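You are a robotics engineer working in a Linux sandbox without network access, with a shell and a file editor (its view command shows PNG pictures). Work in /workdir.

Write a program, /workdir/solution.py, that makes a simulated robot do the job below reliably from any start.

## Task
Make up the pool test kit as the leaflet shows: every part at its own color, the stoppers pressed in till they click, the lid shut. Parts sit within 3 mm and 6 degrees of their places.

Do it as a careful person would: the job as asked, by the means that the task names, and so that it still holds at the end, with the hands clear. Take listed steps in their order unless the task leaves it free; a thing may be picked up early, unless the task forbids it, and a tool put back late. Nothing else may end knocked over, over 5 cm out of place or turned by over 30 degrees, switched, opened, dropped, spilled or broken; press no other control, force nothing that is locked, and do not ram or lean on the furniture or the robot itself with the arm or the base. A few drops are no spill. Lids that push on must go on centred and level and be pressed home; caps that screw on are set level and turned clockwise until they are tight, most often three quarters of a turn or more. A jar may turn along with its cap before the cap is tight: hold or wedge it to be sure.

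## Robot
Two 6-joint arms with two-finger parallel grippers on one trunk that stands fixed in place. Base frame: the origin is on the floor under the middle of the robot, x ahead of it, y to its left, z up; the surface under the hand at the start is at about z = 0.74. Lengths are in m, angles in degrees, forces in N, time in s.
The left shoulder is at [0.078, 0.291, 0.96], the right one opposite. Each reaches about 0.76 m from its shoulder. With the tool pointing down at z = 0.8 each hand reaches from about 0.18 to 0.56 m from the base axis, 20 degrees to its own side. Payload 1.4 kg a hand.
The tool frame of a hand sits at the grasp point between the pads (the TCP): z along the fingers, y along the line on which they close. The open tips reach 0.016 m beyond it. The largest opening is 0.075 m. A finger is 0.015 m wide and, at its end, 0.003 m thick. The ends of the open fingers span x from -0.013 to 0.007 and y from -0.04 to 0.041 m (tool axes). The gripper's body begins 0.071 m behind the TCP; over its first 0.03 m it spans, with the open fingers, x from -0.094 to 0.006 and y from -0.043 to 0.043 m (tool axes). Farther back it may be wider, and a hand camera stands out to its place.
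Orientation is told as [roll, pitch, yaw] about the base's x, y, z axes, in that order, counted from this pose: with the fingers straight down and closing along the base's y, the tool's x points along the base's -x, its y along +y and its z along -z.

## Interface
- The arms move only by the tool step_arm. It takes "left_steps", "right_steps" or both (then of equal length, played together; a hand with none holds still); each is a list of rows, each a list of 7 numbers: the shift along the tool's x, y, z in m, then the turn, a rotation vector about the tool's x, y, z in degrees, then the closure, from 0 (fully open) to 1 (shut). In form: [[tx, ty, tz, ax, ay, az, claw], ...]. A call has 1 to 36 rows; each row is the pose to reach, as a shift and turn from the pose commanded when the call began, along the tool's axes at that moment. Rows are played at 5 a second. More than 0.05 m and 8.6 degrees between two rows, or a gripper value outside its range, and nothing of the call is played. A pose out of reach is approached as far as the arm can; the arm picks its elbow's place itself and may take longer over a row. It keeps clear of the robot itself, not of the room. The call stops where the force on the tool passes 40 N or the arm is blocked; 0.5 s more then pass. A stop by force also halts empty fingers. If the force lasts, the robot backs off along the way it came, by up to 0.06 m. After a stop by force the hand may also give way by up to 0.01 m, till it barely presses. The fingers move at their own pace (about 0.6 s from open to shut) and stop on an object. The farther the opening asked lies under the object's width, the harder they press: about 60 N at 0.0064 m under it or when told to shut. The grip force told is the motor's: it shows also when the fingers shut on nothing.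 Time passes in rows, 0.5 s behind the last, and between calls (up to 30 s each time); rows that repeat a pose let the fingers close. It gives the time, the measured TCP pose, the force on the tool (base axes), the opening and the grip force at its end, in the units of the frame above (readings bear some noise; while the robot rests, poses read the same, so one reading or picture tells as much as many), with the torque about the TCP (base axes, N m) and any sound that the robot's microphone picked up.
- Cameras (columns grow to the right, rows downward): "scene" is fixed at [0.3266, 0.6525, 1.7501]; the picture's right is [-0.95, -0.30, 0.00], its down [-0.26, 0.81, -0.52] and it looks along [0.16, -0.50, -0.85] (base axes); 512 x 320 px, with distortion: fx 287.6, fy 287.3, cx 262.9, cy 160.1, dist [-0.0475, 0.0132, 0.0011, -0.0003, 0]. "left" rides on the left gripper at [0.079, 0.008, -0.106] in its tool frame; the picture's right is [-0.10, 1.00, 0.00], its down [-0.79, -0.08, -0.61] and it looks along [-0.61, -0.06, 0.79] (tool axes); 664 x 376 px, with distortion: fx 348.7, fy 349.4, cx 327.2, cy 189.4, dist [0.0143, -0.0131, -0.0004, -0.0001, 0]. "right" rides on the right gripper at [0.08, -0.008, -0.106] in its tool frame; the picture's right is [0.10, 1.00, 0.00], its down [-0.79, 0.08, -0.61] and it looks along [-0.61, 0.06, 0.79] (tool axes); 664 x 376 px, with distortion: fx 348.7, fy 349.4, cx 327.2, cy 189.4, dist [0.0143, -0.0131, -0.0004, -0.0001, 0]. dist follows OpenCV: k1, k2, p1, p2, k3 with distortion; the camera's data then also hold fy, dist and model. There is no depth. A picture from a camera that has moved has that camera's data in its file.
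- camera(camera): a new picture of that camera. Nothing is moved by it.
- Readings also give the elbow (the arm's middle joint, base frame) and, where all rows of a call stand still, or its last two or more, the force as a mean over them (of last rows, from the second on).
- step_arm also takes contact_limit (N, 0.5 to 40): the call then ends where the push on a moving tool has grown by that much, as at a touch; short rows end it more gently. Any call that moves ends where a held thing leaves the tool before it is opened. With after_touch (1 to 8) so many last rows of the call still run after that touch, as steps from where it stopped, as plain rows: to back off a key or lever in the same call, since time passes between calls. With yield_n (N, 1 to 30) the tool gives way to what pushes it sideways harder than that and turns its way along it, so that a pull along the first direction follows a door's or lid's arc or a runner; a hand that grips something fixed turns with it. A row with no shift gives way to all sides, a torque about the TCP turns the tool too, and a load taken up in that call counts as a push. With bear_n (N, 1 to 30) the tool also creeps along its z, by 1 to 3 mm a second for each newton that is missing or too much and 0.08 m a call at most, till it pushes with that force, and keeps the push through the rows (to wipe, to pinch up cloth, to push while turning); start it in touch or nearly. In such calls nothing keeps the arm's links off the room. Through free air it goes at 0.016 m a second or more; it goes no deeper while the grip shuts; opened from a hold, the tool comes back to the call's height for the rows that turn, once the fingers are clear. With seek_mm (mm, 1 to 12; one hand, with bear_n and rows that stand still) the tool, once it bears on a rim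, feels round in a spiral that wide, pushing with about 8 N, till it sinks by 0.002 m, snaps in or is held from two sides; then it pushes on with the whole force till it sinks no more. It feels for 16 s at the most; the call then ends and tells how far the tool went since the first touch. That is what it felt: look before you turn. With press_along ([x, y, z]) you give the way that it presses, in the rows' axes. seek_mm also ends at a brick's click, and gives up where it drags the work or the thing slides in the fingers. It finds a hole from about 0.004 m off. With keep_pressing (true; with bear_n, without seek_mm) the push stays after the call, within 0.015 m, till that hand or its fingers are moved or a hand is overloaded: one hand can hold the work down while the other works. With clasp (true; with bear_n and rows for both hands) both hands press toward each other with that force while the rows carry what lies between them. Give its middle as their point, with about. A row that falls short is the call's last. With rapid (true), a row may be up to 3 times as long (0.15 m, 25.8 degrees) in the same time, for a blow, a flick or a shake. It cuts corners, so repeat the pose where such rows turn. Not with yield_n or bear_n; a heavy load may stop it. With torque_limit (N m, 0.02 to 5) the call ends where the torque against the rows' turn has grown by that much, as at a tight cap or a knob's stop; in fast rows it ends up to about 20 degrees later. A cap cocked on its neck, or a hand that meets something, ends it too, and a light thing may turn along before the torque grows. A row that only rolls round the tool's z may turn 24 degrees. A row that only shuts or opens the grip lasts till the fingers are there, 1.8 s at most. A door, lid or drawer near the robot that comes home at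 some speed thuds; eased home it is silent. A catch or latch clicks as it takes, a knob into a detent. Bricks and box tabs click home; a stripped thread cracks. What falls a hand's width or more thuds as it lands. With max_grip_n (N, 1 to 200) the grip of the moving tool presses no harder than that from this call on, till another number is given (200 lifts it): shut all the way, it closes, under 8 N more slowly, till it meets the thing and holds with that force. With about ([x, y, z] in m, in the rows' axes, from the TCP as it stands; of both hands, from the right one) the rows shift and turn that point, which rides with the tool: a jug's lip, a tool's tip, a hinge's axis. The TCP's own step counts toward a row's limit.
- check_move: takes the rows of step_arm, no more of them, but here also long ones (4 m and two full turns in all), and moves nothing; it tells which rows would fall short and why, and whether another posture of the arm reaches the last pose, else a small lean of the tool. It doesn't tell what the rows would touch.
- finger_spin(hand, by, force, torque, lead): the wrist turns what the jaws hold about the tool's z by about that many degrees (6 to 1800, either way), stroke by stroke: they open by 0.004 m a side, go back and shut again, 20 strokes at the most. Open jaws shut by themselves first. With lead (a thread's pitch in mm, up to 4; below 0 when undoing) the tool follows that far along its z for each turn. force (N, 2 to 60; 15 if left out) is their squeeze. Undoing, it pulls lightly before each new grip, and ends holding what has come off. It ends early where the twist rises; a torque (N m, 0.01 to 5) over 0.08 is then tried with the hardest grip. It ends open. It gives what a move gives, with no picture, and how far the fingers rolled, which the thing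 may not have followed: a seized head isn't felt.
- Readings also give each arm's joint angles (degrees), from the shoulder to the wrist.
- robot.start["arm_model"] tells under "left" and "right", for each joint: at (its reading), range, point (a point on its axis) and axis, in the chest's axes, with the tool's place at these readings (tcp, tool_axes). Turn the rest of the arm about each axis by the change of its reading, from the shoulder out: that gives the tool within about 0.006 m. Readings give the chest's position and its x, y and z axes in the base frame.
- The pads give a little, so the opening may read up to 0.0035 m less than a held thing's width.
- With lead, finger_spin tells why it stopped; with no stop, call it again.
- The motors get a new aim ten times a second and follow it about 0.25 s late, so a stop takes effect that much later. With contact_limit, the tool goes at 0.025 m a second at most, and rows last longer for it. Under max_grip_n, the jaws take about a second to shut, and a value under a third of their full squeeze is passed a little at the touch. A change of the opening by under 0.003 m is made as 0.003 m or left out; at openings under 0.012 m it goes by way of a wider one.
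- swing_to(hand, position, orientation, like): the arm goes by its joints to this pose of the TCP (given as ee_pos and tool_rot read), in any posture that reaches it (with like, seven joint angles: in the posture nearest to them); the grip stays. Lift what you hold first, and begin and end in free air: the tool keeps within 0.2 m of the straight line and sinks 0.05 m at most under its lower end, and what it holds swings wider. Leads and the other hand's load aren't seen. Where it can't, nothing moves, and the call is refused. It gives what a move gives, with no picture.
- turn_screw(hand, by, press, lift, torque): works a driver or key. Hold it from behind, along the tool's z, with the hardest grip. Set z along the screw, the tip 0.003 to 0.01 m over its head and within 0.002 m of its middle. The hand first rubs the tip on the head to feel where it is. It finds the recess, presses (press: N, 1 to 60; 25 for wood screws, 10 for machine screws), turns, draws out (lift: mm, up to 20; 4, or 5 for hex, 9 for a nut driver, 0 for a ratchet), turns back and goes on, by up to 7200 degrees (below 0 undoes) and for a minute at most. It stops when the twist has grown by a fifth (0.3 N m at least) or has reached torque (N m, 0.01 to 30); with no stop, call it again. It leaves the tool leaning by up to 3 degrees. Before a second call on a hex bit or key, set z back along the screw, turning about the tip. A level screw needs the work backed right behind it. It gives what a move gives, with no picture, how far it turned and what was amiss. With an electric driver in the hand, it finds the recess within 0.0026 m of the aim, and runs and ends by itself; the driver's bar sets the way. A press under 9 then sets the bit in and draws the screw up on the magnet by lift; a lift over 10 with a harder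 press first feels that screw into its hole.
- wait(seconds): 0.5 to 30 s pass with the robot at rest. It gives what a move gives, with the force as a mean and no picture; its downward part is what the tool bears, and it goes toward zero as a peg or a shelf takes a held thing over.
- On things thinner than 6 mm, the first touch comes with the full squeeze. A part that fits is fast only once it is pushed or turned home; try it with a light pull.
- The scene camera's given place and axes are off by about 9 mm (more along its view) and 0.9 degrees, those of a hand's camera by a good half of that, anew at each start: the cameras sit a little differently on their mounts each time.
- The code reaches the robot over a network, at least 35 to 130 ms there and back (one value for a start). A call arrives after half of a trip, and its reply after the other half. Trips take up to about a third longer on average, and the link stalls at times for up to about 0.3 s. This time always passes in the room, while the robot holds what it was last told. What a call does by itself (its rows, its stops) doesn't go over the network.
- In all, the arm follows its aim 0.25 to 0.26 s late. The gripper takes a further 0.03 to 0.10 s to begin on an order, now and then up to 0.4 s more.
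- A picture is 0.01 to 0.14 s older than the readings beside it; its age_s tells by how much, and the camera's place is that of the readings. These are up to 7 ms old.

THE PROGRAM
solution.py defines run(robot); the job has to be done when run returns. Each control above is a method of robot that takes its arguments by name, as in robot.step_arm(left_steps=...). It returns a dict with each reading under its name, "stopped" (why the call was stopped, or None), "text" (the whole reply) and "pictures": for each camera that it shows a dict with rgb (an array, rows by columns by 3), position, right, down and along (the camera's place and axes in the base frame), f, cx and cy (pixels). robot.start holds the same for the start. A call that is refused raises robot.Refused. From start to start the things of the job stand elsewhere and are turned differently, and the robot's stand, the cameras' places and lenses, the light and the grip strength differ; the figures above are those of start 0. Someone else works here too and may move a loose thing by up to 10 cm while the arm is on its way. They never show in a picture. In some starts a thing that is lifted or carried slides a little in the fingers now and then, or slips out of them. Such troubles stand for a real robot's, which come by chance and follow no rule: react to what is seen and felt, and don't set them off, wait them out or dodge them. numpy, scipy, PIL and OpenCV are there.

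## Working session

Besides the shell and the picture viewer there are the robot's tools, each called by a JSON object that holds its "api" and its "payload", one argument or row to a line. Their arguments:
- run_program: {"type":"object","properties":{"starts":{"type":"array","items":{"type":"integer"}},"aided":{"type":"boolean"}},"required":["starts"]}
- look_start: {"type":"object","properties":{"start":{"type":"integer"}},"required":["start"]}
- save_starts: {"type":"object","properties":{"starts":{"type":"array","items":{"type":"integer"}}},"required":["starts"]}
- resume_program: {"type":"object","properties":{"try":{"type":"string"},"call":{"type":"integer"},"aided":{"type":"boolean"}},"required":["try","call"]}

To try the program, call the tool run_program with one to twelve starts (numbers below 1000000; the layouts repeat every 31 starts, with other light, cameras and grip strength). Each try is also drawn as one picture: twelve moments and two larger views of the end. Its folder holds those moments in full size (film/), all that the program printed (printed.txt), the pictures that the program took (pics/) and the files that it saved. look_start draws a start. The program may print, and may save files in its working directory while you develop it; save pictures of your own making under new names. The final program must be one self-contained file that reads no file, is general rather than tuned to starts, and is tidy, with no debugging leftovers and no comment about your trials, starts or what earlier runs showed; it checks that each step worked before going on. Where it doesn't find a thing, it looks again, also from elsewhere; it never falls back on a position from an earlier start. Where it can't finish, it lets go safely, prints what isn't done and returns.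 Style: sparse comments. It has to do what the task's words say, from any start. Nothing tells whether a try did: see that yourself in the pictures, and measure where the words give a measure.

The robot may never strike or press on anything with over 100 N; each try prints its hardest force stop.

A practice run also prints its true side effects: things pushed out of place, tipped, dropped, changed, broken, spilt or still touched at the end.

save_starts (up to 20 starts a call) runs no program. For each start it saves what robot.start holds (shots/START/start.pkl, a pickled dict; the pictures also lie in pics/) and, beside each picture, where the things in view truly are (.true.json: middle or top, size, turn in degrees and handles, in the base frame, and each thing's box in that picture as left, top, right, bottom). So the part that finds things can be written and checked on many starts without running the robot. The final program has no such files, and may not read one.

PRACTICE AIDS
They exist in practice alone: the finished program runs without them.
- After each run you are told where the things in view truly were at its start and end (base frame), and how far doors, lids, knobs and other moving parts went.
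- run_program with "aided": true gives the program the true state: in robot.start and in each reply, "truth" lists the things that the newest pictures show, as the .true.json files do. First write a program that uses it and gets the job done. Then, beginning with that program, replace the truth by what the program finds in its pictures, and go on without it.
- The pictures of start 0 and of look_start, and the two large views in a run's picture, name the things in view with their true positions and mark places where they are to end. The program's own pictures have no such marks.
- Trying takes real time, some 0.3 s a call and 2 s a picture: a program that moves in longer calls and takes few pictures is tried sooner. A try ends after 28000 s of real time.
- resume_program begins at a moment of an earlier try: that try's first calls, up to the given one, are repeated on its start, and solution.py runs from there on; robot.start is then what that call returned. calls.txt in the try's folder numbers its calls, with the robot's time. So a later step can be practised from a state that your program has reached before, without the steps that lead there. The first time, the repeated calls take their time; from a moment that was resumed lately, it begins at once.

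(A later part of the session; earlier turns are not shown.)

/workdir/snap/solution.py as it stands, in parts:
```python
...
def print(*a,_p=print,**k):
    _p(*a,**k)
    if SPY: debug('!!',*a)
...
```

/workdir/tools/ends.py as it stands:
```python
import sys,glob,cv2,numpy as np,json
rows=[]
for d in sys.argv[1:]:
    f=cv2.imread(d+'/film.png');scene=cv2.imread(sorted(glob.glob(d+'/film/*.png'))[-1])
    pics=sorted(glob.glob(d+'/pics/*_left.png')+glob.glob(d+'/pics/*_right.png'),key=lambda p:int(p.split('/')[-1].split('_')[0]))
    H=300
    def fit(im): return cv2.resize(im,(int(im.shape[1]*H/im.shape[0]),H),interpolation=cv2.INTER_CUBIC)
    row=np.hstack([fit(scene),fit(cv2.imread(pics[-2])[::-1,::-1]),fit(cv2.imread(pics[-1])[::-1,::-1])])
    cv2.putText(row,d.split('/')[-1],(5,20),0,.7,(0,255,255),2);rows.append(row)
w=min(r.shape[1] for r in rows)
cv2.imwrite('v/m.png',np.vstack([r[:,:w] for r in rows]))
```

{"api": "run_program", "payload": {
  "starts": [116,117,118,119,120,121,122,123,128,132,138,321]
}}

```text
start 116: the program ran to its end; ended at 1128 s after 669 calls; force stops 0; side effects: none; picture: runs/075_start116/film.png
truly, at the start (base frame, m): green reagent bottle middle [0.532, 0.35, 0.782], turned -112.0 degrees; red reagent bottle middle [0.392, 0.338, 0.782], turned -87.0 degrees; purple reagent bottle middle [0.352, 0.428, 0.782], turned -167.0 degrees; yellow reagent bottle middle [0.475, 0.384, 0.782], turned 2.0 degrees; black reagent bottle middle [0.275, 0.329, 0.782], turned 121.0 degrees; blue reagent bottle middle [0.282, 0.428, 0.782], turned 171.0 degrees; pink reagent bottle middle [0.483, 0.496, 0.782], turned 127.0 degrees; orange reagent bottle middle [0.302, 0.157, 0.782], turned 92.0 degrees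; large brown reagent bottle middle [0.381, -0.132, 0.788], turned 67.0 degrees; large white reagent bottle middle [0.634, -0.051, 0.788], turned 59.0 degrees; twin comparator block middle [0.29, 0.05, 0.78], turned 77.0 degrees; red color slide middle [0.536, -0.231, 0.79], turned -121.0 degrees; yellow color slide middle [0.562, -0.188, 0.79], turned -121.0 degrees; sample tube middle [0.367, -0.202, 0.778], turned 76.0 degrees; stirrer middle [0.512, -0.275, 0.792], turned -121.0 degrees; red stopper middle [0.38, -0.283, 0.751], turned 97.0 degrees
truly, at the end (base frame, m): green reagent bottle middle [0.441, 0.147, 0.786], turned -149.0 degrees; red reagent bottle middle [0.493, 0.194, 0.786], turned -145.0 degrees; purple reagent bottle middle [0.44, 0.056, 0.786], turned 136.0 degrees; yellow reagent bottle middle [0.493, 0.055, 0.786], turned -46.0 degrees; black reagent bottle middle [0.492, 0.101, 0.786], turned 27.0 degrees; blue reagent bottle middle [0.441, 0.101, 0.786], turned 74.0 degrees; pink reagent bottle middle [0.441, 0.195, 0.786], turned 44.0 degrees; orange reagent bottle middle [0.493, 0.148, 0.786], turned 115.0 degrees; large brown reagent bottle middle [0.49, 0.009, 0.792], turned 50.0 degrees; twin comparator block middle [0.385, 0.077, 0.784], turned -90.0 degrees; red color slide middle [0.385, 0.091, 0.796], turned -91.0 degrees; yellow color slide middle [0.385, 0.062, 0.796], turned -90.0 degrees; red stopper middle [0.385, 0.117, 0.827], turned -171.0 degrees; yellow stopper middle [0.385, 0.037, 0.827], turned 88.0 degrees; sand shield middle [0.42, -0.47, 0.754], turned -90.0 degrees; slotted lateral middle [0.313, -0.6, 0.761], turned 90.0 degrees
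brown: the case was not where it had been.
red stopper: it was not between the fingers.
The kit is made up and its lid is shut.

start 117: the program ran to its end; ended at 1280 s after 740 calls; force stops 0; side effects: none; picture: runs/075_start117/film.png
truly, at the start (base frame, m): green reagent bottle middle [0.256, 0.468, 0.782], turned 163.0 degrees; red reagent bottle middle [0.305, 0.363, 0.782], turned 97.0 degrees; purple reagent bottle middle [0.401, 0.439, 0.782], turned -144.0 degrees; yellow reagent bottle middle [0.49, 0.417, 0.782], turned 161.0 degrees; black reagent bottle middle [0.572, 0.452, 0.782], turned -46.0 degrees; blue reagent bottle middle [0.31, 0.469, 0.782], turned 60.0 degrees; pink reagent bottle middle [0.431, 0.319, 0.782], turned -113.0 degrees; orange reagent bottle middle [0.507, 0.34, 0.782], turned -52.0 degrees; large brown reagent bottle middle [0.473, -0.156, 0.788], turned -129.0 degrees; large white reagent bottle middle [0.602, -0.118, 0.788], turned 61.0 degrees; twin comparator block middle [0.241, -0.04, 0.78], turned -97.0 degrees; red color slide middle [0.369, -0.231, 0.79], turned -87.0 degrees; yellow color slide middle [0.367, -0.182, 0.79], turned -87.0 degrees; sample tube middle [0.268, -0.219, 0.778], turned 113.0 degrees; stirrer middle [0.373, -0.281, 0.792], turned -87.0 degrees; red stopper middle [0.246, -0.275, 0.751], turned 126.0 degrees
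truly, at the end (base frame, m): green reagent bottle middle [0.394, 0.147, 0.786], turned 63.0 degrees; red reagent bottle middle [0.445, 0.195, 0.786], turned -2.0 degrees; purple reagent bottle middle [0.393, 0.056, 0.786], turned 164.0 degrees; yellow reagent bottle middle [0.446, 0.056, 0.786], turned 111.0 degrees; black reagent bottle middle [0.446, 0.102, 0.786], turned -65.0 degrees; blue reagent bottle middle [0.393, 0.101, 0.786], turned -39.0 degrees; pink reagent bottle middle [0.393, 0.194, 0.786], turned -174.0 degrees; orange reagent bottle middle [0.446, 0.147, 0.786], turned -92.0 degrees; large brown reagent bottle middle [0.442, 0.01, 0.792], turned -90.0 degrees; large white reagent bottle middle [0.443, -0.039, 0.792], turned 30.0 degrees; twin comparator block middle [0.338, 0.077, 0.784], turned -90.0 degrees; red color slide middle [0.338, 0.092, 0.796], turned -90.0 degrees; yellow color slide middle [0.338, 0.063, 0.796], turned -90.0 degrees; sample tube middle [0.391, 0.011, 0.782], turned 152.0 degrees; stirrer middle [0.391, -0.04, 0.79], turned -52.0 degrees; red stopper middle [0.338, 0.117, 0.827], turned 135.0 degrees
red stopper: it was not where it had been.
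The kit is made up and its lid is shut.

start 118: the program ran to its end; ended at 2318 s after 1086 calls; force stops 0; side effects: none; picture: runs/075_start118/film.png
truly, at the start (base frame, m): green reagent bottle middle [0.477, 0.42, 0.782], turned 2.0 degrees; red reagent bottle middle [0.314, 0.396, 0.782], turned 80.0 degrees; purple reagent bottle middle [0.377, 0.315, 0.782], turned 163.0 degrees; yellow reagent bottle middle [0.32, 0.511, 0.782], turned -170.0 degrees; black reagent bottle middle [0.397, 0.461, 0.782], turned 139.0 degrees; blue reagent bottle middle [0.549, 0.455, 0.782], turned 148.0 degrees; pink reagent bottle middle [0.46, 0.35, 0.782], turned 157.0 degrees; orange reagent bottle middle [0.536, 0.519, 0.782], turned -7.0 degrees; large brown reagent bottle middle [0.674, 0.019, 0.788], turned 47.0 degrees; large white reagent bottle middle [0.496, -0.336, 0.788], turned -62.0 degrees; twin comparator block middle [0.362, -0.188, 0.78], turned -100.0 degrees; red color slide middle [0.449, -0.172, 0.79], turned -72.0 degrees; yellow color slide middle [0.434, -0.124, 0.79], turned -72.0 degrees; sample tube middle [0.653, -0.111, 0.778], turned -175.0 degrees; stirrer middle [0.466, -0.219, 0.792], turned -72.0 degrees; red stopper middle [0.287, -0.171, 0.751], turned -120.0 degrees
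truly, at the end (base frame, m): green reagent bottle middle [0.39, 0.197, 0.786], turned -68.0 degrees; red reagent bottle middle [0.441, 0.243, 0.786], turned 0.0 degrees; purple reagent bottle middle [0.389, 0.104, 0.786], turned 133.0 degrees; yellow reagent bottle middle [0.442, 0.105, 0.786], turned 119.0 degrees; black reagent bottle middle [0.442, 0.152, 0.786], turned 79.0 degrees; blue reagent bottle middle [0.39, 0.15, 0.786], turned 87.0 degrees; pink reagent bottle middle [0.389, 0.243, 0.786], turned 87.0 degrees; orange reagent bottle middle [0.442, 0.197, 0.786], turned -68.0 degrees; large brown reagent bottle middle [0.439, 0.059, 0.792], turned 75.0 degrees; large white reagent bottle middle [0.438, 0.009, 0.792], turned -3.0 degrees; twin comparator block middle [0.334, 0.125, 0.784], turned -90.0 degrees; red color slide middle [0.335, 0.14, 0.796], turned -90.0 degrees; yellow color slide middle [0.334, 0.11, 0.796], turned -90.0 degrees; sample tube middle [0.388, 0.06, 0.782], turned 178.0 degrees; stirrer middle [0.387, 0.008, 0.79], turned -37.0 degrees; red stopper middle [0.334, 0.165, 0.827], turned -138.0 degrees
truly, parts that move: test kit lid turns from 0 (shut) to 110 (open) degrees: 110 at the start, 24 to 110 on the way, 110 at the end
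white: the fingers missed it.
blue: the case was not where it had been.
yellow stopper: it was not between the fingers.
The kit is made up and its lid is shut.

start 119: the program ran to its end; ended at 1527 s after 770 calls; force stops 0; side effects: none; picture: runs/075_start119/film.png
truly, at the start (base frame, m): green reagent bottle middle [0.489, 0.326, 0.782], turned 65.0 degrees; red reagent bottle middle [0.305, -0.138, 0.782], turned 132.0 degrees; purple reagent bottle middle [0.532, 0.111, 0.782], turned 143.0 degrees; yellow reagent bottle middle [0.384, 0.184, 0.782], turned -101.0 degrees; black reagent bottle middle [0.449, 0.168, 0.782], turned 12.0 degrees; blue reagent bottle middle [0.575, 0.183, 0.782], turned -124.0 degrees; pink reagent bottle middle [0.508, 0.248, 0.782], turned 169.0 degrees; orange reagent bottle middle [0.508, 0.178, 0.782], turned 2.0 degrees; large brown reagent bottle middle [0.625, -0.132, 0.788], turned 13.0 degrees; large white reagent bottle middle [0.321, -0.521, 0.788], turned 9.0 degrees; twin comparator block middle [0.691, -0.373, 0.78], turned 97.0 degrees; red color slide middle [0.595, -0.369, 0.79], turned -120.0 degrees; yellow color slide middle [0.62, -0.325, 0.79], turned -120.0 degrees; sample tube middle [0.344, -0.29, 0.778], turned 152.0 degrees; stirrer middle [0.572, -0.413, 0.792], turned -120.0 degrees; red stopper middle [0.41, -0.28, 0.751], turned 71.0 degrees
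truly, at the end (base frame, m): green reagent bottle middle [0.442, -0.003, 0.786], turned 25.0 degrees; red reagent bottle middle [0.493, 0.042, 0.786], turned 141.0 degrees; purple reagent bottle middle [0.442, -0.095, 0.786], turned 152.0 degrees; yellow reagent bottle middle [0.494, -0.094, 0.786], turned -131.0 degrees; black reagent bottle middle [0.494, -0.049, 0.786], turned -8.0 degrees; blue reagent bottle middle [0.441, -0.05, 0.786], turned -154.0 degrees; pink reagent bottle middle [0.442, 0.043, 0.786], turned 119.0 degrees; orange reagent bottle middle [0.494, -0.004, 0.786], turned -29.0 degrees; large brown reagent bottle middle [0.491, -0.14, 0.792], turned 2.0 degrees; large white reagent bottle middle [0.491, -0.192, 0.792], turned 99.0 degrees; twin comparator block middle [0.386, -0.075, 0.784], turned -90.0 degrees; sample tube middle [0.44, -0.141, 0.782], turned 172.0 degrees; stirrer middle [0.44, -0.192, 0.79], turned -92.0 degrees; red stopper middle [0.386, -0.035, 0.827], turned 131.0 degrees; yellow stopper middle [0.386, -0.115, 0.827], turned -134.0 degrees; teal stopper middle [0.44, -0.141, 0.823], turned 34.0 degrees
brown: it was not where it had been.
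The kit is made up and its lid is shut.

start 120: the program ran to its end; ended at 1103 s after 660 calls; force stops 0; side effects: none; picture: runs/075_start120/film.png
truly, at the start (base frame, m): green reagent bottle middle [0.49, 0.341, 0.782], turned -119.0 degrees; red reagent bottle middle [0.342, 0.239, 0.782], turned 87.0 degrees; purple reagent bottle middle [0.375, 0.302, 0.782], turned -114.0 degrees; yellow reagent bottle middle [0.472, 0.234, 0.782], turned 157.0 degrees; black reagent bottle middle [0.433, 0.35, 0.782], turned -155.0 degrees; blue reagent bottle middle [0.235, -0.055, 0.782], turned 151.0 degrees; pink reagent bottle middle [0.261, 0.43, 0.782], turned -4.0 degrees; orange reagent bottle middle [0.236, 0.016, 0.782], turned 10.0 degrees; large brown reagent bottle middle [0.249, -0.185, 0.788], turned 8.0 degrees; large white reagent bottle middle [0.456, -0.451, 0.788], turned -16.0 degrees; twin comparator block middle [0.34, -0.331, 0.78], turned 19.0 degrees; red color slide middle [0.499, -0.225, 0.79], turned -116.0 degrees; yellow color slide middle [0.521, -0.181, 0.79], turned -116.0 degrees; sample tube middle [0.632, -0.236, 0.778], turned 99.0 degrees; stirrer middle [0.478, -0.271, 0.792], turned -116.0 degrees; red stopper middle [0.238, -0.263, 0.751], turned -145.0 degrees
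truly, at the end (base frame, m): green reagent bottle middle [0.393, 0.096, 0.786], turned -160.0 degrees; red reagent bottle middle [0.445, 0.142, 0.786], turned 46.0 degrees; purple reagent bottle middle [0.393, 0.004, 0.786], turned -155.0 degrees; yellow reagent bottle middle [0.445, 0.004, 0.786], turned 126.0 degrees; black reagent bottle middle [0.445, 0.05, 0.786], turned 165.0 degrees; blue reagent bottle middle [0.393, 0.05, 0.786], turned -161.0 degrees; pink reagent bottle middle [0.393, 0.143, 0.786], turned -134.0 degrees; orange reagent bottle middle [0.445, 0.098, 0.786], turned 59.0 degrees; large brown reagent bottle middle [0.441, -0.042, 0.792], turned 16.0 degrees; large white reagent bottle middle [0.442, -0.091, 0.792], turned 53.0 degrees; twin comparator block middle [0.338, 0.026, 0.784], turned -90.0 degrees; red color slide middle [0.338, 0.04, 0.796], turned -90.0 degrees; yellow color slide middle [0.337, 0.011, 0.796], turned -90.0 degrees; sample tube middle [0.391, -0.04, 0.782], turned 117.0 degrees; stirrer middle [0.391, -0.091, 0.79], turned -92.0 degrees; red stopper middle [0.338, 0.066, 0.827], turned -156.0 degrees
The kit is made up and its lid is shut.

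start 121: the program ran to its end; ended at 1494 s after 806 calls; force stops 0; side effects: none; picture: runs/075_start121/film.png
truly, at the start (base frame, m): green reagent bottle middle [0.58, 0.397, 0.782], turned 56.0 degrees; red reagent bottle middle [0.5, 0.462, 0.782], turned 160.0 degrees; purple reagent bottle middle [0.495, 0.385, 0.782], turned -175.0 degrees; yellow reagent bottle middle [0.571, 0.211, 0.782], turned 151.0 degrees; black reagent bottle middle [0.514, 0.297, 0.782], turned 98.0 degrees; pink reagent bottle middle [0.434, 0.534, 0.782], turned -120.0 degrees; orange reagent bottle middle [0.254, 0.356, 0.782], turned 162.0 degrees; large brown reagent bottle middle [0.447, -0.29, 0.788], turned -61.0 degrees; large white reagent bottle middle [0.238, -0.193, 0.788], turned -80.0 degrees; twin comparator block middle [0.358, -0.087, 0.78], turned 128.0 degrees; red color slide middle [0.483, -0.137, 0.79], turned -91.0 degrees; yellow color slide middle [0.484, -0.087, 0.79], turned -91.0 degrees; sample tube middle [0.594, -0.015, 0.778], turned -78.0 degrees; stirrer middle [0.484, -0.187, 0.792], turned -91.0 degrees; red stopper middle [0.275, -0.129, 0.751], turned -67.0 degrees; yellow stopper middle [0.246, 0.019, 0.751], turned 82.0 degrees
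truly, at the end (base frame, m): green reagent bottle middle [0.391, 0.196, 0.786], turned 36.0 degrees; purple reagent bottle middle [0.389, 0.104, 0.786], turned 136.0 degrees; yellow reagent bottle middle [0.442, 0.104, 0.786], turned 171.0 degrees; black reagent bottle middle [0.441, 0.152, 0.786], turned 128.0 degrees; blue reagent bottle middle [0.389, 0.152, 0.786], turned -29.0 degrees; pink reagent bottle middle [0.39, 0.244, 0.786], turned 140.0 degrees; orange reagent bottle middle [0.442, 0.196, 0.786], turned 61.0 degrees; large brown reagent bottle middle [0.437, 0.059, 0.792], turned -1.0 degrees; large white reagent bottle middle [0.439, 0.008, 0.792], turned -30.0 degrees; twin comparator block middle [0.335, 0.126, 0.784], turned -90.0 degrees; red color slide middle [0.335, 0.14, 0.796], turned -90.0 degrees; yellow color slide middle [0.335, 0.111, 0.796], turned -90.0 degrees; sample tube middle [0.388, 0.059, 0.782], turned -30.0 degrees; stirrer middle [0.386, 0.008, 0.79], turned -58.0 degrees; red stopper middle [0.335, 0.166, 0.827], turned -86.0 degrees; yellow stopper middle [0.335, 0.086, 0.827], turned 73.0 degrees
stirrer: it sits askew.
The kit is made up and its lid is shut.

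start 122: the program ran to its end; ended at 1284 s after 699 calls; force stops 0; side effects: none; picture: runs/075_start122/film.png
truly, at the start (base frame, m): green reagent bottle middle [0.33, 0.304, 0.782], turned -7.0 degrees; red reagent bottle middle [0.351, 0.259, 0.782], turned -96.0 degrees; purple reagent bottle middle [0.449, 0.358, 0.782], turned 97.0 degrees; yellow reagent bottle middle [0.447, 0.295, 0.782], turned 63.0 degrees; black reagent bottle middle [0.36, 0.208, 0.782], turned -63.0 degrees; blue reagent bottle middle [0.581, 0.463, 0.782], turned -168.0 degrees; pink reagent bottle middle [0.582, 0.36, 0.782], turned -104.0 degrees; orange reagent bottle middle [0.682, 0.189, 0.782], turned 152.0 degrees; large brown reagent bottle middle [0.715, -0.093, 0.788], turned 107.0 degrees; large white reagent bottle middle [0.389, -0.435, 0.788], turned -100.0 degrees; twin comparator block middle [0.365, -0.036, 0.78], turned 99.0 degrees; red color slide middle [0.496, -0.273, 0.79], turned -108.0 degrees; yellow color slide middle [0.511, -0.225, 0.79], turned -108.0 degrees; sample tube middle [0.665, -0.264, 0.778], turned 11.0 degrees; stirrer middle [0.482, -0.321, 0.792], turned -108.0 degrees; red stopper middle [0.371, -0.246, 0.751], turned -40.0 degrees
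truly, at the end (base frame, m): green reagent bottle middle [0.491, 0.098, 0.786], turned -49.0 degrees; red reagent bottle middle [0.543, 0.144, 0.786], turned -88.0 degrees; purple reagent bottle middle [0.491, 0.005, 0.786], turned 56.0 degrees; yellow reagent bottle middle [0.542, 0.005, 0.786], turned 22.0 degrees; black reagent bottle middle [0.543, 0.051, 0.786], turned -15.0 degrees; blue reagent bottle middle [0.491, 0.051, 0.786], turned 141.0 degrees; pink reagent bottle middle [0.489, 0.142, 0.786], turned 174.0 degrees; orange reagent bottle middle [0.543, 0.097, 0.786], turned 151.0 degrees; large brown reagent bottle middle [0.54, -0.04, 0.792], turned 165.0 degrees; large white reagent bottle middle [0.54, -0.091, 0.792], turned -32.0 degrees; twin comparator block middle [0.436, 0.026, 0.784], turned -90.0 degrees; red color slide middle [0.436, 0.04, 0.796], turned -90.0 degrees; yellow color slide middle [0.436, 0.012, 0.796], turned -90.0 degrees; sample tube middle [0.488, -0.04, 0.782], turned 57.0 degrees; stirrer middle [0.488, -0.091, 0.79], turned -80.0 degrees; red stopper middle [0.435, 0.066, 0.827], turned 11.0 degrees
The kit is made up and its lid is shut.

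start 123: the program ran to its end; ended at 1168 s after 659 calls; force stops 0; side effects: none; picture: runs/075_start123/film.png
truly, at the start (base frame, m): green reagent bottle middle [0.414, 0.26, 0.782], turned 64.0 degrees; red reagent bottle middle [0.431, 0.395, 0.782], turned 24.0 degrees; purple reagent bottle middle [0.292, 0.47, 0.782], turned 118.0 degrees; yellow reagent bottle middle [0.315, 0.072, 0.782], turned -139.0 degrees; black reagent bottle middle [0.602, 0.232, 0.782], turned -4.0 degrees; blue reagent bottle middle [0.608, 0.37, 0.782], turned -113.0 degrees; pink reagent bottle middle [0.31, 0.243, 0.782], turned 174.0 degrees; orange reagent bottle middle [0.432, 0.326, 0.782], turned -153.0 degrees; large brown reagent bottle middle [0.309, -0.081, 0.788], turned 143.0 degrees; large white reagent bottle middle [0.574, -0.31, 0.788], turned -71.0 degrees; twin comparator block middle [0.672, -0.074, 0.78], turned 8.0 degrees; red color slide middle [0.484, -0.183, 0.79], turned -104.0 degrees; yellow color slide middle [0.496, -0.135, 0.79], turned -104.0 degrees; sample tube middle [0.389, -0.2, 0.778], turned 128.0 degrees; stirrer middle [0.473, -0.232, 0.792], turned -104.0 degrees; red stopper middle [0.301, -0.238, 0.751], turned 120.0 degrees
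truly, at the end (base frame, m): green reagent bottle middle [0.443, 0.147, 0.786], turned 74.0 degrees; red reagent bottle middle [0.495, 0.192, 0.786], turned -37.0 degrees; purple reagent bottle middle [0.441, 0.056, 0.786], turned 48.0 degrees; yellow reagent bottle middle [0.495, 0.054, 0.786], turned -129.0 degrees; black reagent bottle middle [0.495, 0.1, 0.786], turned 26.0 degrees; blue reagent bottle middle [0.443, 0.101, 0.786], turned -153.0 degrees; pink reagent bottle middle [0.442, 0.194, 0.786], turned 115.0 degrees; orange reagent bottle middle [0.495, 0.147, 0.786], turned 177.0 degrees; large brown reagent bottle middle [0.492, 0.01, 0.792], turned 143.0 degrees; twin comparator block middle [0.387, 0.076, 0.784], turned -90.0 degrees; red color slide middle [0.387, 0.09, 0.796], turned -90.0 degrees; yellow color slide middle [0.387, 0.061, 0.796], turned -90.0 degrees; sample tube middle [0.441, 0.01, 0.782], turned 147.0 degrees; stirrer middle [0.44, -0.042, 0.79], turned -82.0 degrees; red stopper middle [0.387, 0.116, 0.827], turned 151.0 degrees; yellow stopper middle [0.387, 0.036, 0.827], turned -48.0 degrees
truly, parts that move: test kit lid turns from 0 (shut) to 110 (open) degrees: 110 at the start, 110 to 110 on the way, 110 at the end
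The kit is made up and its lid is shut.

start 128: the program ran to its end; ended at 1110 s after 677 calls; force stops 0; side effects: none; picture: runs/075_start128/film.png
truly, at the start (base frame, m): green reagent bottle middle [0.412, 0.363, 0.782], turned 176.0 degrees; red reagent bottle middle [0.39, 0.31, 0.782], turned 109.0 degrees; purple reagent bottle middle [0.353, 0.028, 0.782], turned -84.0 degrees; yellow reagent bottle middle [0.508, 0.423, 0.782], turned -10.0 degrees; black reagent bottle middle [0.362, 0.127, 0.782], turned 27.0 degrees; blue reagent bottle middle [0.475, 0.317, 0.782], turned -88.0 degrees; pink reagent bottle middle [0.67, 0.219, 0.782], turned -178.0 degrees; orange reagent bottle middle [0.335, 0.245, 0.782], turned 121.0 degrees; large brown reagent bottle middle [0.452, -0.325, 0.788], turned -9.0 degrees; large white reagent bottle middle [0.704, -0.267, 0.788], turned 61.0 degrees; twin comparator block middle [0.447, -0.222, 0.78], turned -21.0 degrees; red color slide middle [0.58, -0.251, 0.79], turned -69.0 degrees; yellow color slide middle [0.562, -0.205, 0.79], turned -69.0 degrees; sample tube middle [0.332, -0.044, 0.778], turned -54.0 degrees; stirrer middle [0.599, -0.297, 0.792], turned -69.0 degrees; red stopper middle [0.347, -0.26, 0.751], turned 73.0 degrees
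truly, at the end (base frame, m): green reagent bottle middle [0.493, 0.097, 0.786], turned 136.0 degrees; red reagent bottle middle [0.545, 0.143, 0.786], turned 29.0 degrees; purple reagent bottle middle [0.493, 0.006, 0.786], turned -96.0 degrees; yellow reagent bottle middle [0.545, 0.004, 0.786], turned -51.0 degrees; black reagent bottle middle [0.545, 0.051, 0.786], turned 26.0 degrees; blue reagent bottle middle [0.493, 0.05, 0.786], turned -119.0 degrees; pink reagent bottle middle [0.493, 0.143, 0.786], turned 131.0 degrees; orange reagent bottle middle [0.545, 0.096, 0.786], turned 120.0 degrees; large brown reagent bottle middle [0.542, -0.041, 0.792], turned 70.0 degrees; large white reagent bottle middle [0.542, -0.091, 0.792], turned -19.0 degrees; twin comparator block middle [0.437, 0.025, 0.784], turned -90.0 degrees; red color slide middle [0.437, 0.04, 0.796], turned -90.0 degrees; yellow color slide middle [0.437, 0.01, 0.796], turned -88.0 degrees; sample tube middle [0.491, -0.04, 0.782], turned -68.0 degrees; stirrer middle [0.49, -0.091, 0.79], turned -43.0 degrees; red stopper middle [0.437, 0.065, 0.827], turned 158.0 degrees
truly, parts that move: test kit lid turns from 0 (shut) to 110 (open) degrees: 110 at the start, 110 to 110 on the way, 110 at the end
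stirrer: it sits askew.
red stopper: it was not between the fingers.
The kit is made up and its lid is shut.

start 132: the program ran to its end; ended at 1020 s after 625 calls; force stops 0; side effects: none; picture: runs/075_start132/film.png
truly, at the start (base frame, m): green reagent bottle middle [0.456, 0.266, 0.782], turned -2.0 degrees; red reagent bottle middle [0.377, 0.248, 0.782], turned -140.0 degrees; purple reagent bottle middle [0.527, 0.344, 0.782], turned -6.0 degrees; yellow reagent bottle middle [0.642, 0.21, 0.782], turned -20.0 degrees; black reagent bottle middle [0.456, 0.183, 0.782], turned -141.0 degrees; blue reagent bottle middle [0.698, 0.113, 0.782], turned -110.0 degrees; pink reagent bottle middle [0.645, 0.307, 0.782], turned -42.0 degrees; orange reagent bottle middle [0.549, 0.136, 0.782], turned -153.0 degrees; large brown reagent bottle middle [0.693, -0.244, 0.788], turned 166.0 degrees; large white reagent bottle middle [0.365, -0.329, 0.788], turned -68.0 degrees; twin comparator block middle [0.563, -0.526, 0.78], turned -160.0 degrees; red color slide middle [0.525, -0.358, 0.79], turned -99.0 degrees; yellow color slide middle [0.533, -0.308, 0.79], turned -99.0 degrees; sample tube middle [0.437, -0.344, 0.778], turned -91.0 degrees; stirrer middle [0.519, -0.407, 0.792], turned -99.0 degrees; red stopper middle [0.407, -0.412, 0.751], turned -59.0 degrees
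truly, at the end (base frame, m): green reagent bottle middle [0.493, -0.002, 0.786], turned -32.0 degrees; red reagent bottle middle [0.545, 0.043, 0.786], turned 179.0 degrees; purple reagent bottle middle [0.493, -0.096, 0.786], turned -56.0 degrees; yellow reagent bottle middle [0.545, -0.096, 0.786], turned -30.0 degrees; black reagent bottle middle [0.545, -0.049, 0.786], turned -162.0 degrees; blue reagent bottle middle [0.493, -0.05, 0.786], turned -110.0 degrees; pink reagent bottle middle [0.493, 0.042, 0.786], turned -111.0 degrees; orange reagent bottle middle [0.545, -0.004, 0.786], turned -164.0 degrees; large brown reagent bottle middle [0.542, -0.141, 0.792], turned 126.0 degrees; large white reagent bottle middle [0.541, -0.191, 0.792], turned -19.0 degrees; twin comparator block middle [0.438, -0.074, 0.784], turned -90.0 degrees; red color slide middle [0.438, -0.06, 0.796], turned -90.0 degrees; yellow color slide middle [0.438, -0.088, 0.796], turned -90.0 degrees; sample tube middle [0.491, -0.141, 0.782], turned -62.0 degrees; stirrer middle [0.489, -0.191, 0.79], turned -71.0 degrees; red stopper middle [0.438, -0.034, 0.827], turned 19.0 degrees
The kit is made up and its lid is shut.

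start 138: the program ran to its end; ended at 1227 s after 674 calls; force stops 0; side effects: none; picture: runs/075_start138/film.png
truly, at the start (base frame, m): green reagent bottle middle [0.463, 0.384, 0.782], turned -85.0 degrees; red reagent bottle middle [0.355, 0.019, 0.782], turned -96.0 degrees; purple reagent bottle middle [0.589, 0.24, 0.782], turned 178.0 degrees; yellow reagent bottle middle [0.44, 0.301, 0.782], turned 67.0 degrees; black reagent bottle middle [0.338, 0.079, 0.782], turned 14.0 degrees; blue reagent bottle middle [0.537, 0.232, 0.782], turned 173.0 degrees; pink reagent bottle middle [0.623, 0.4, 0.782], turned -170.0 degrees; orange reagent bottle middle [0.575, 0.345, 0.782], turned -161.0 degrees; large brown reagent bottle middle [0.55, -0.421, 0.788], turned 110.0 degrees; large white reagent bottle middle [0.619, -0.254, 0.788], turned -121.0 degrees; twin comparator block middle [0.781, -0.132, 0.78], turned -28.0 degrees; red color slide middle [0.489, -0.252, 0.79], turned -94.0 degrees; yellow color slide middle [0.493, -0.202, 0.79], turned -94.0 degrees; sample tube middle [0.369, -0.145, 0.778], turned 8.0 degrees; stirrer middle [0.488, -0.302, 0.792], turned -94.0 degrees; red stopper middle [0.351, -0.255, 0.751], turned 61.0 degrees
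truly, at the end (base frame, m): green reagent bottle middle [0.492, 0.097, 0.786], turned -135.0 degrees; red reagent bottle middle [0.544, 0.144, 0.786], turned -96.0 degrees; purple reagent bottle middle [0.492, 0.004, 0.786], turned 149.0 degrees; yellow reagent bottle middle [0.543, 0.006, 0.786], turned 38.0 degrees; black reagent bottle middle [0.543, 0.052, 0.786], turned 25.0 degrees; blue reagent bottle middle [0.492, 0.051, 0.786], turned 153.0 degrees; pink reagent bottle middle [0.492, 0.143, 0.786], turned 111.0 degrees; orange reagent bottle middle [0.544, 0.096, 0.786], turned 169.0 degrees; large brown reagent bottle middle [0.541, -0.041, 0.792], turned -161.0 degrees; large white reagent bottle middle [0.541, -0.091, 0.792], turned -110.0 degrees; twin comparator block middle [0.437, 0.026, 0.784], turned -90.0 degrees; red color slide middle [0.437, 0.04, 0.796], turned -91.0 degrees; yellow color slide middle [0.437, 0.011, 0.796], turned -90.0 degrees; sample tube middle [0.49, -0.04, 0.782], turned 18.0 degrees; stirrer middle [0.489, -0.09, 0.79], turned -72.0 degrees; red stopper middle [0.437, 0.066, 0.827], turned 110.0 degrees
truly, parts that move: test kit lid turns from 0 (shut) to 110 (open) degrees: 110 at the start, 110 to 110 on the way, 110 at the end
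block: it was not where it had been.
block: it was not as it had been seen.
The kit is made up and its lid is shut.

start 321: the program ran to its end; ended at 1286 s after 721 calls; force stops 0; side effects: none; picture: runs/075_start321/film.png
truly, at the start (base frame, m): green reagent bottle middle [0.35, 0.158, 0.782], turned 76.0 degrees; red reagent bottle middle [0.541, 0.34, 0.782], turned 119.0 degrees; purple reagent bottle middle [0.335, 0.305, 0.782], turned 144.0 degrees; yellow reagent bottle middle [0.572, 0.167, 0.782], turned -25.0 degrees; black reagent bottle middle [0.469, 0.216, 0.782], turned -177.0 degrees; blue reagent bottle middle [0.627, 0.12, 0.782], turned -160.0 degrees; pink reagent bottle middle [0.429, 0.148, 0.782], turned 139.0 degrees; orange reagent bottle middle [0.567, 0.234, 0.782], turned 29.0 degrees; large brown reagent bottle middle [0.501, -0.453, 0.788], turned -92.0 degrees; large white reagent bottle middle [0.647, -0.396, 0.788], turned 88.0 degrees; twin comparator block middle [0.334, -0.297, 0.78], turned 86.0 degrees; red color slide middle [0.674, -0.272, 0.79], turned -106.0 degrees; sample tube middle [0.341, -0.099, 0.778], turned -46.0 degrees; stirrer middle [0.662, -0.32, 0.792], turned -106.0 degrees; red stopper middle [0.411, -0.258, 0.751], turned -30.0 degrees; yellow stopper middle [0.366, -0.155, 0.751], turned -120.0 degrees
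truly, at the end (base frame, m): green reagent bottle middle [0.493, -0.005, 0.786], turned 57.0 degrees; red reagent bottle middle [0.545, 0.043, 0.786], turned 51.0 degrees; purple reagent bottle middle [0.493, -0.096, 0.786], turned 65.0 degrees; yellow reagent bottle middle [0.545, -0.096, 0.786], turned -95.0 degrees; black reagent bottle middle [0.545, -0.05, 0.786], turned 163.0 degrees; blue reagent bottle middle [0.491, -0.049, 0.786], turned -140.0 degrees; pink reagent bottle middle [0.493, 0.041, 0.786], turned 99.0 degrees; orange reagent bottle middle [0.545, -0.004, 0.786], turned 10.0 degrees; large brown reagent bottle middle [0.542, -0.14, 0.792], turned -12.0 degrees; large white reagent bottle middle [0.542, -0.193, 0.792], turned 149.0 degrees; twin comparator block middle [0.334, -0.297, 0.78], turned 86.0 degrees; red color slide middle [0.679, -0.309, 0.79], turned -100.0 degrees; yellow color slide middle [0.687, -0.259, 0.79], turned -100.0 degrees; sample tube middle [0.489, -0.142, 0.782], turned -76.0 degrees; stirrer middle [0.491, -0.191, 0.79], turned -81.0 degrees; red stopper middle [0.411, -0.258, 0.751], turned -30.0 degrees
truly, parts that move: test kit lid turns from 0 (shut) to 110 (open) degrees: 110 at the start, 110 to 110 on the way, 110 at the end
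teal stopper: it was not as it had been seen.
teal stopper: it did not click.
teal stopper: it did not click.
teal stopper: it is not seen in its place.
Stopped: the teal stopper was not found. Not done: teal stopper, block, yellow slide, red slide, yellow stopper, red stopper, shutting the lid.
```

```bash
cd /workdir && python3 tools/ends.py runs/075_start* && cmp solution.py snap/final_074.py && cmp solution.py runs/075_start321/solution.py && echo same && python3 - <<'E'
import glob,cv2,numpy as np
ps=sorted([p for p in glob.glob('runs/075_start321/pics/*.png') if 'scene' not in p],key=lambda p:int(p.split('/')[-1].split('_')[0]))
print(len(ps),[p.split('/')[-1] for p in ps[-70::10]])
sel=ps[-66:-18]
ims=[]
for p in sel:
    im=cv2.resize(cv2.imread(p)[::-1,::-1],(332,188),interpolation=cv2.INTER_AREA)
    cv2.putText(im,p.split('/')[-1][:-4],(3,14),0,.5,(0,255,255),1);ims.append(im)
cv2.imwrite('v/f.png',np.vstack([np.hstack(ims[k:k+6]) for k in range(0,48,6)]))
E
```

```text
same
184 ['493_left.png', '531_right.png', '575_right.png', '614_right.png', '662_right.png', '695_left.png', '732_left.png']
```

View /workdir/v/m.png

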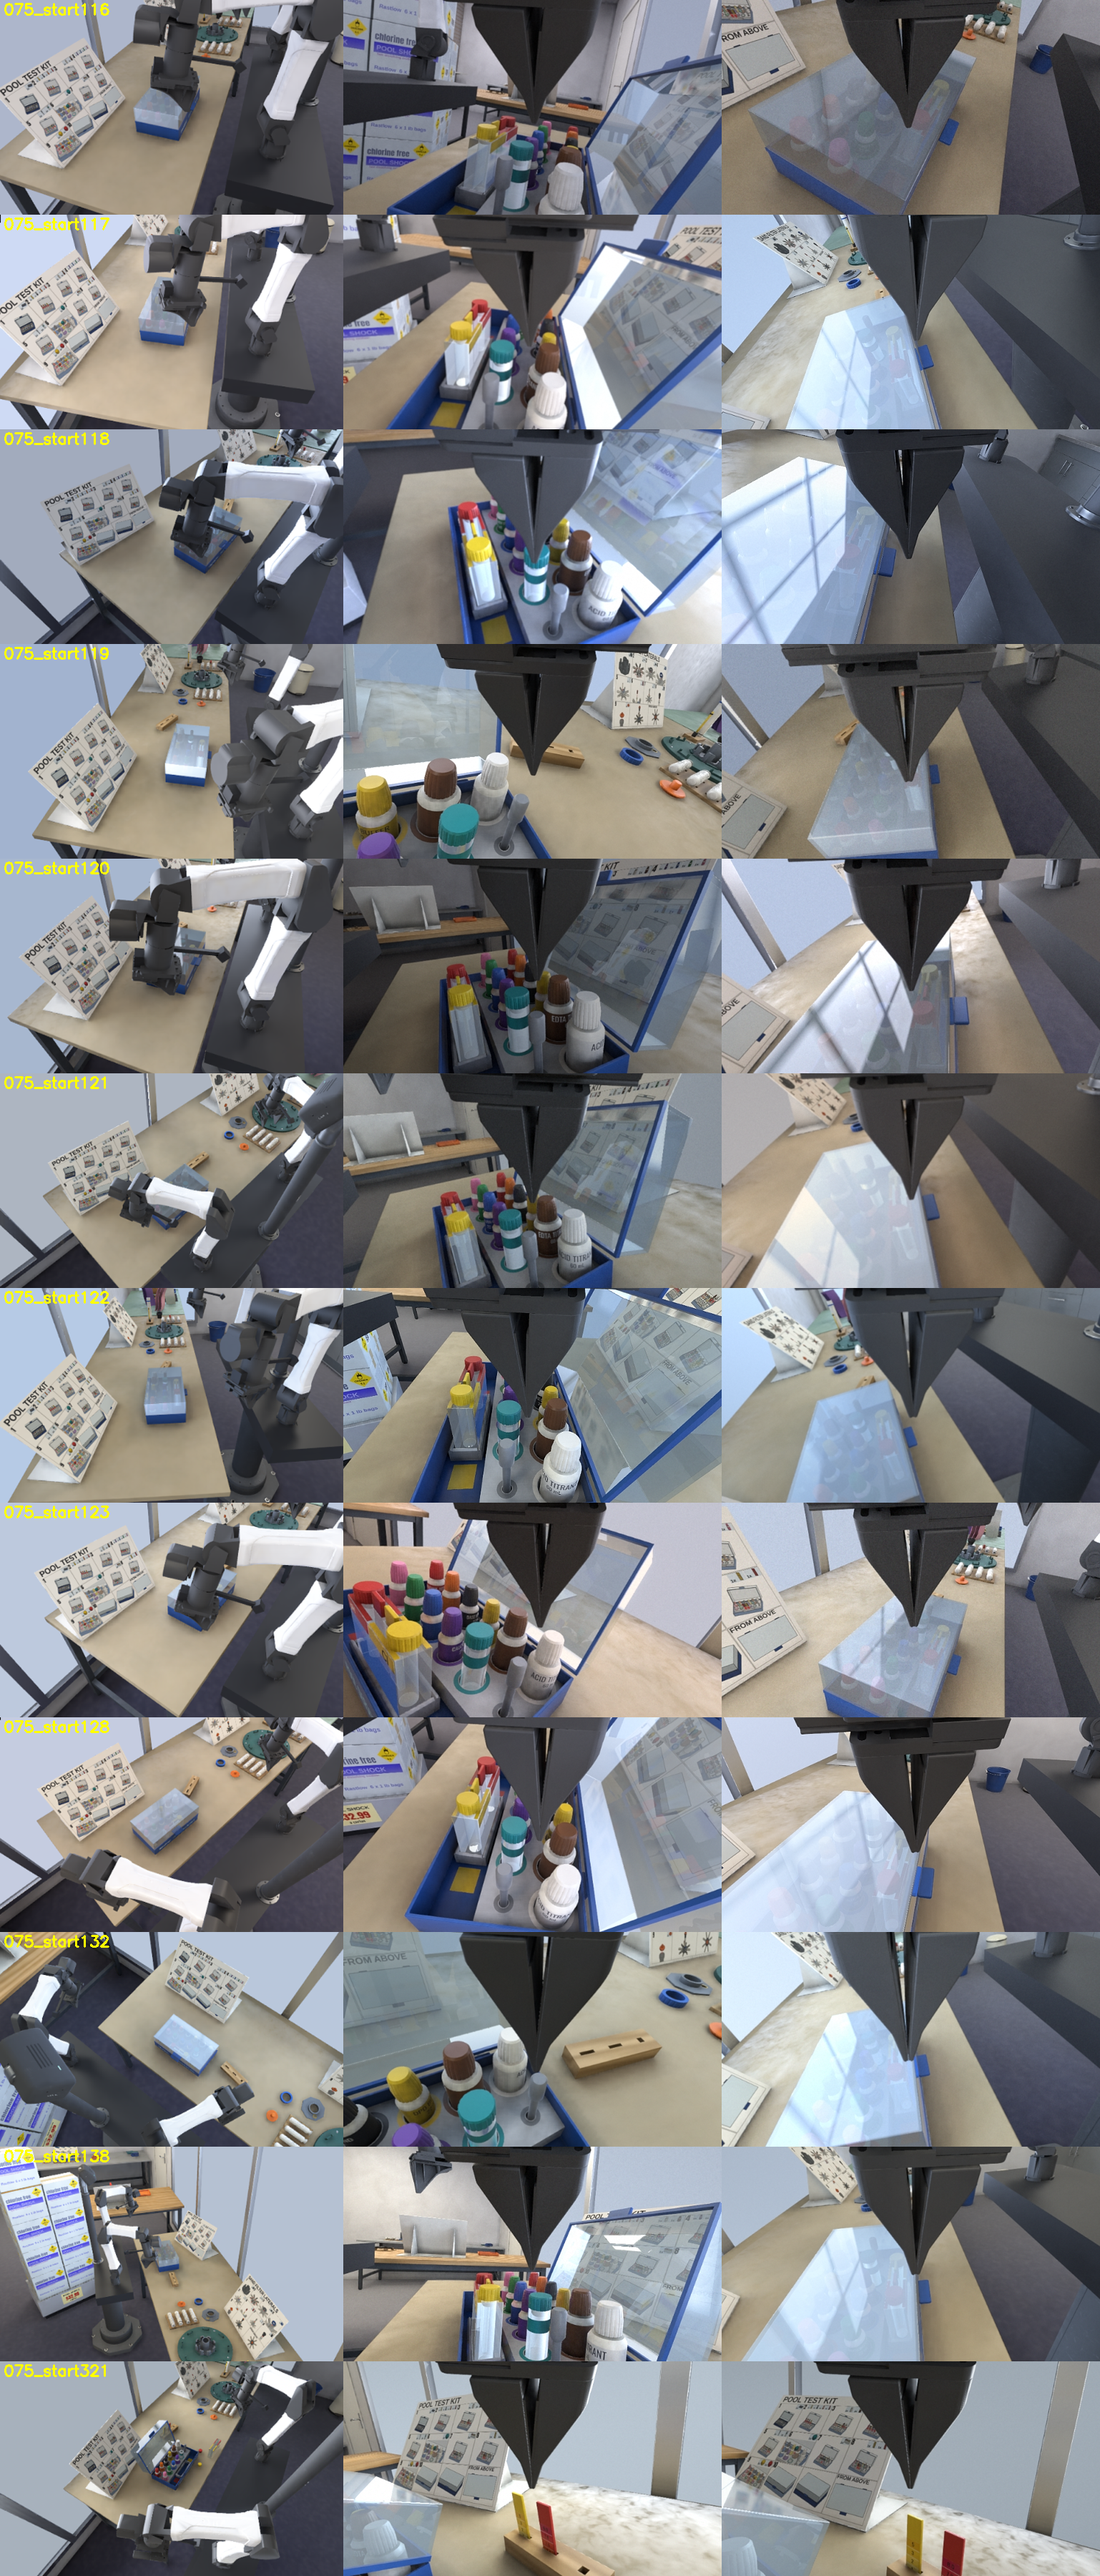

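View /workdir/v/f.png

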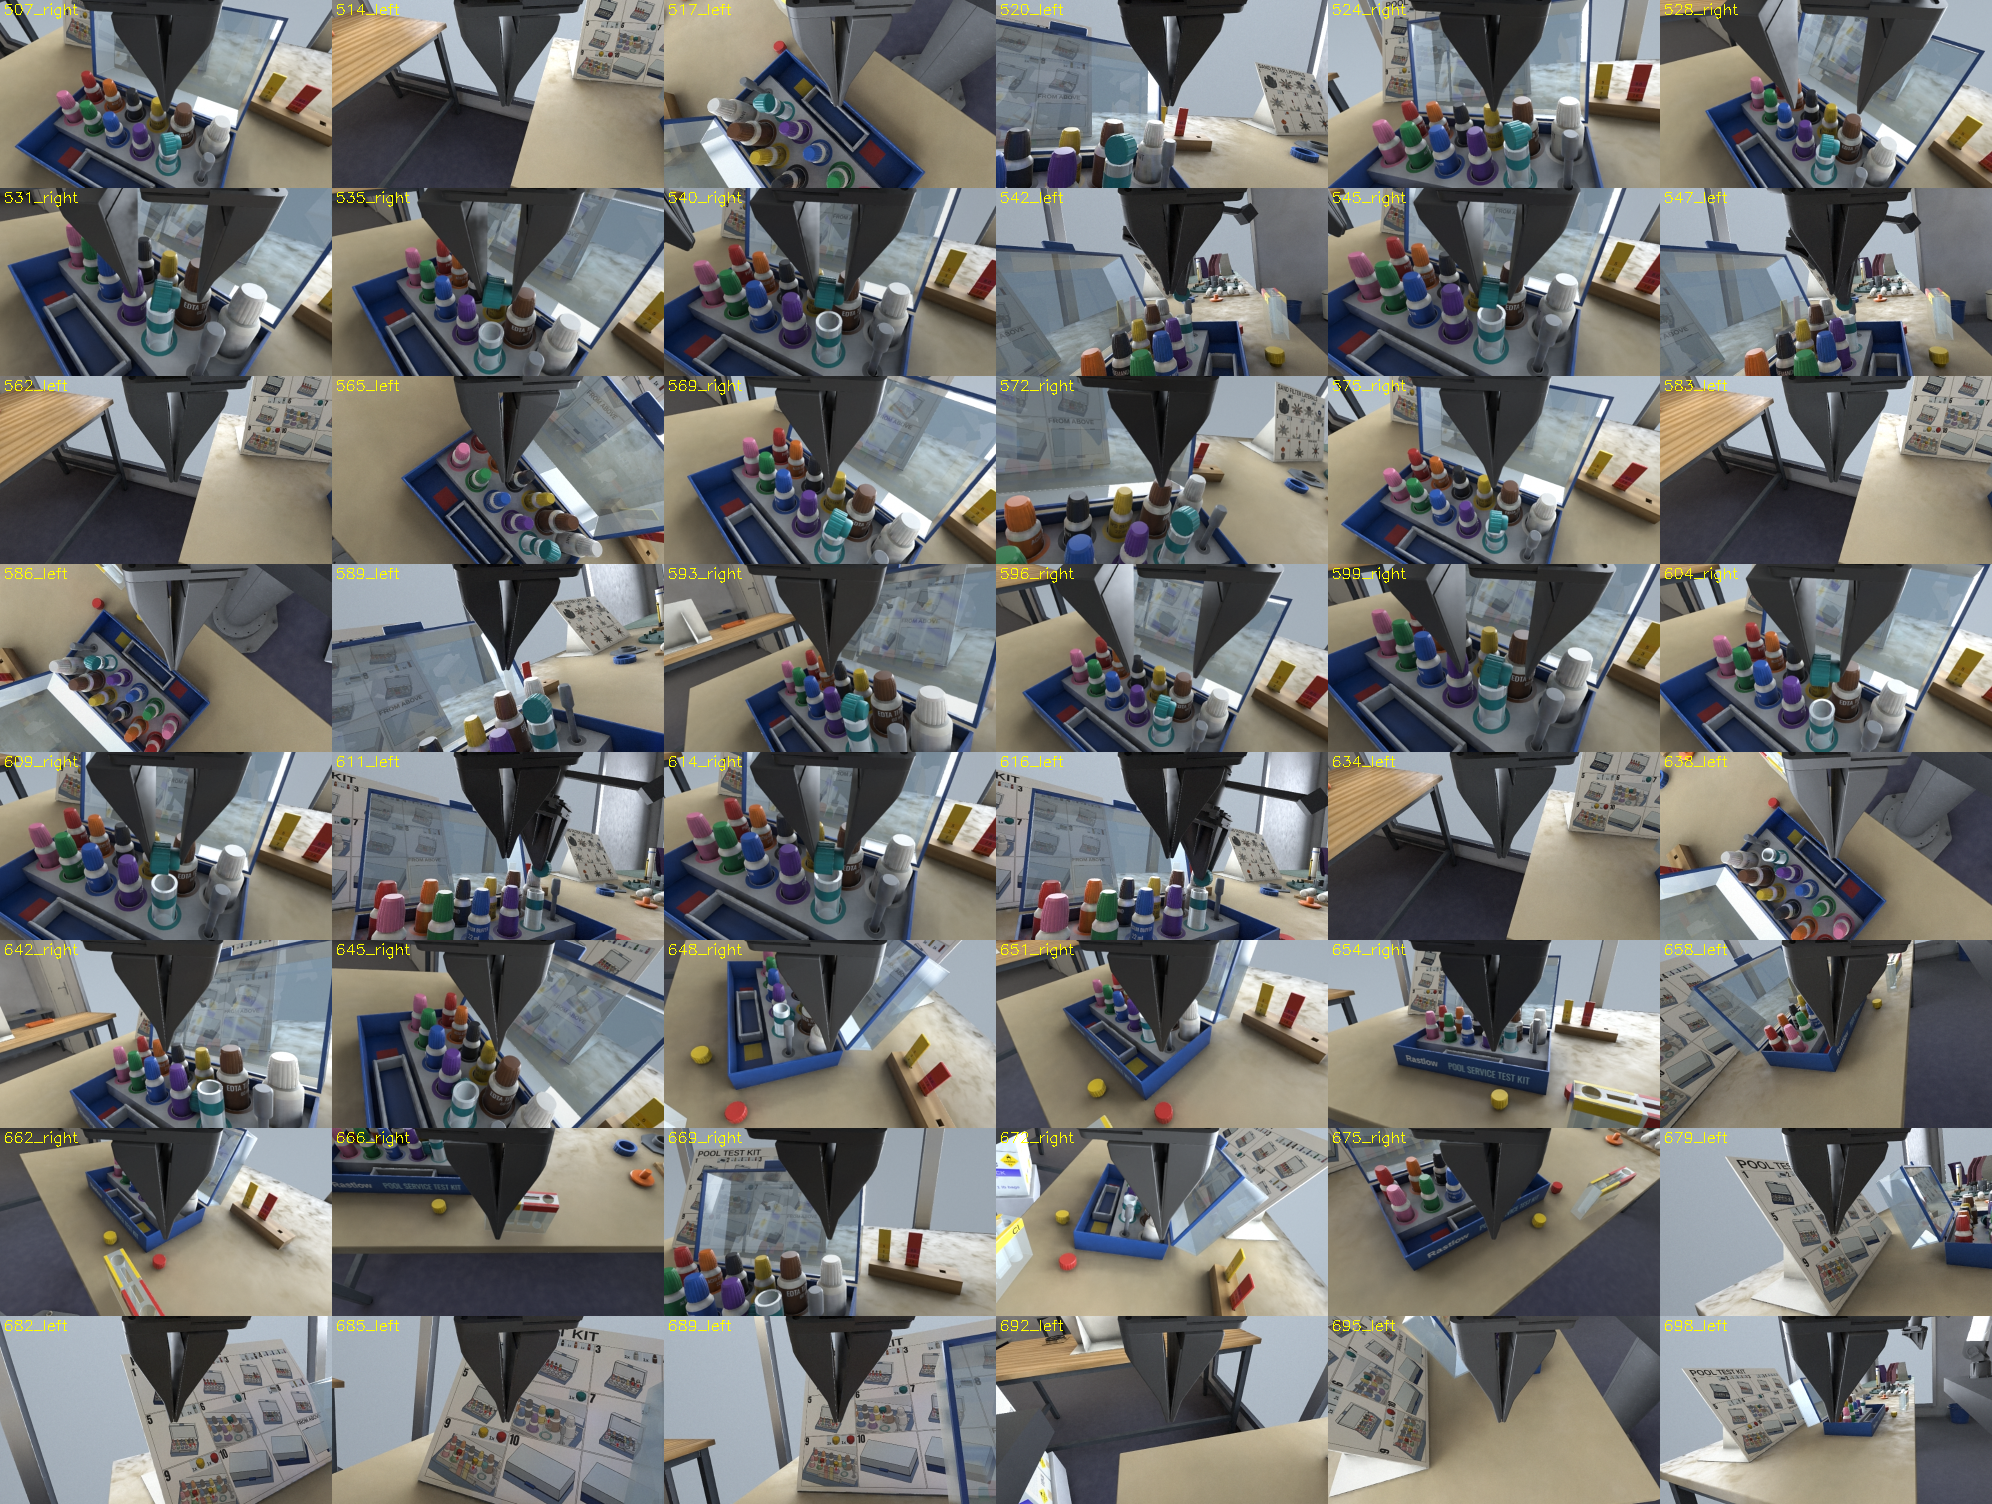

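```bash
cd /workdir && python3 - <<'E'
import glob,cv2,numpy as np
ps=sorted([p for p in glob.glob('runs/075_start321/pics/*.png') if 'scene' not in p],key=lambda p:int(p.split('/')[-1].split('_')[0]))
ims=[]
for p in ps[-82:-66]:
    im=cv2.resize(cv2.imread(p)[::-1,::-1],(498,282),interpolation=cv2.INTER_AREA)
    cv2.putText(im,p.split('/')[-1][:-4],(3,14),0,.5,(0,255,255),1);ims.append(im)
cv2.imwrite('v/f.png',np.vstack([np.hstack(ims[k:k+4]) for k in range(0,16,4)]))
E
cmp solution.py snap/final_074.py && echo unchanged
```

```text
unchanged
```

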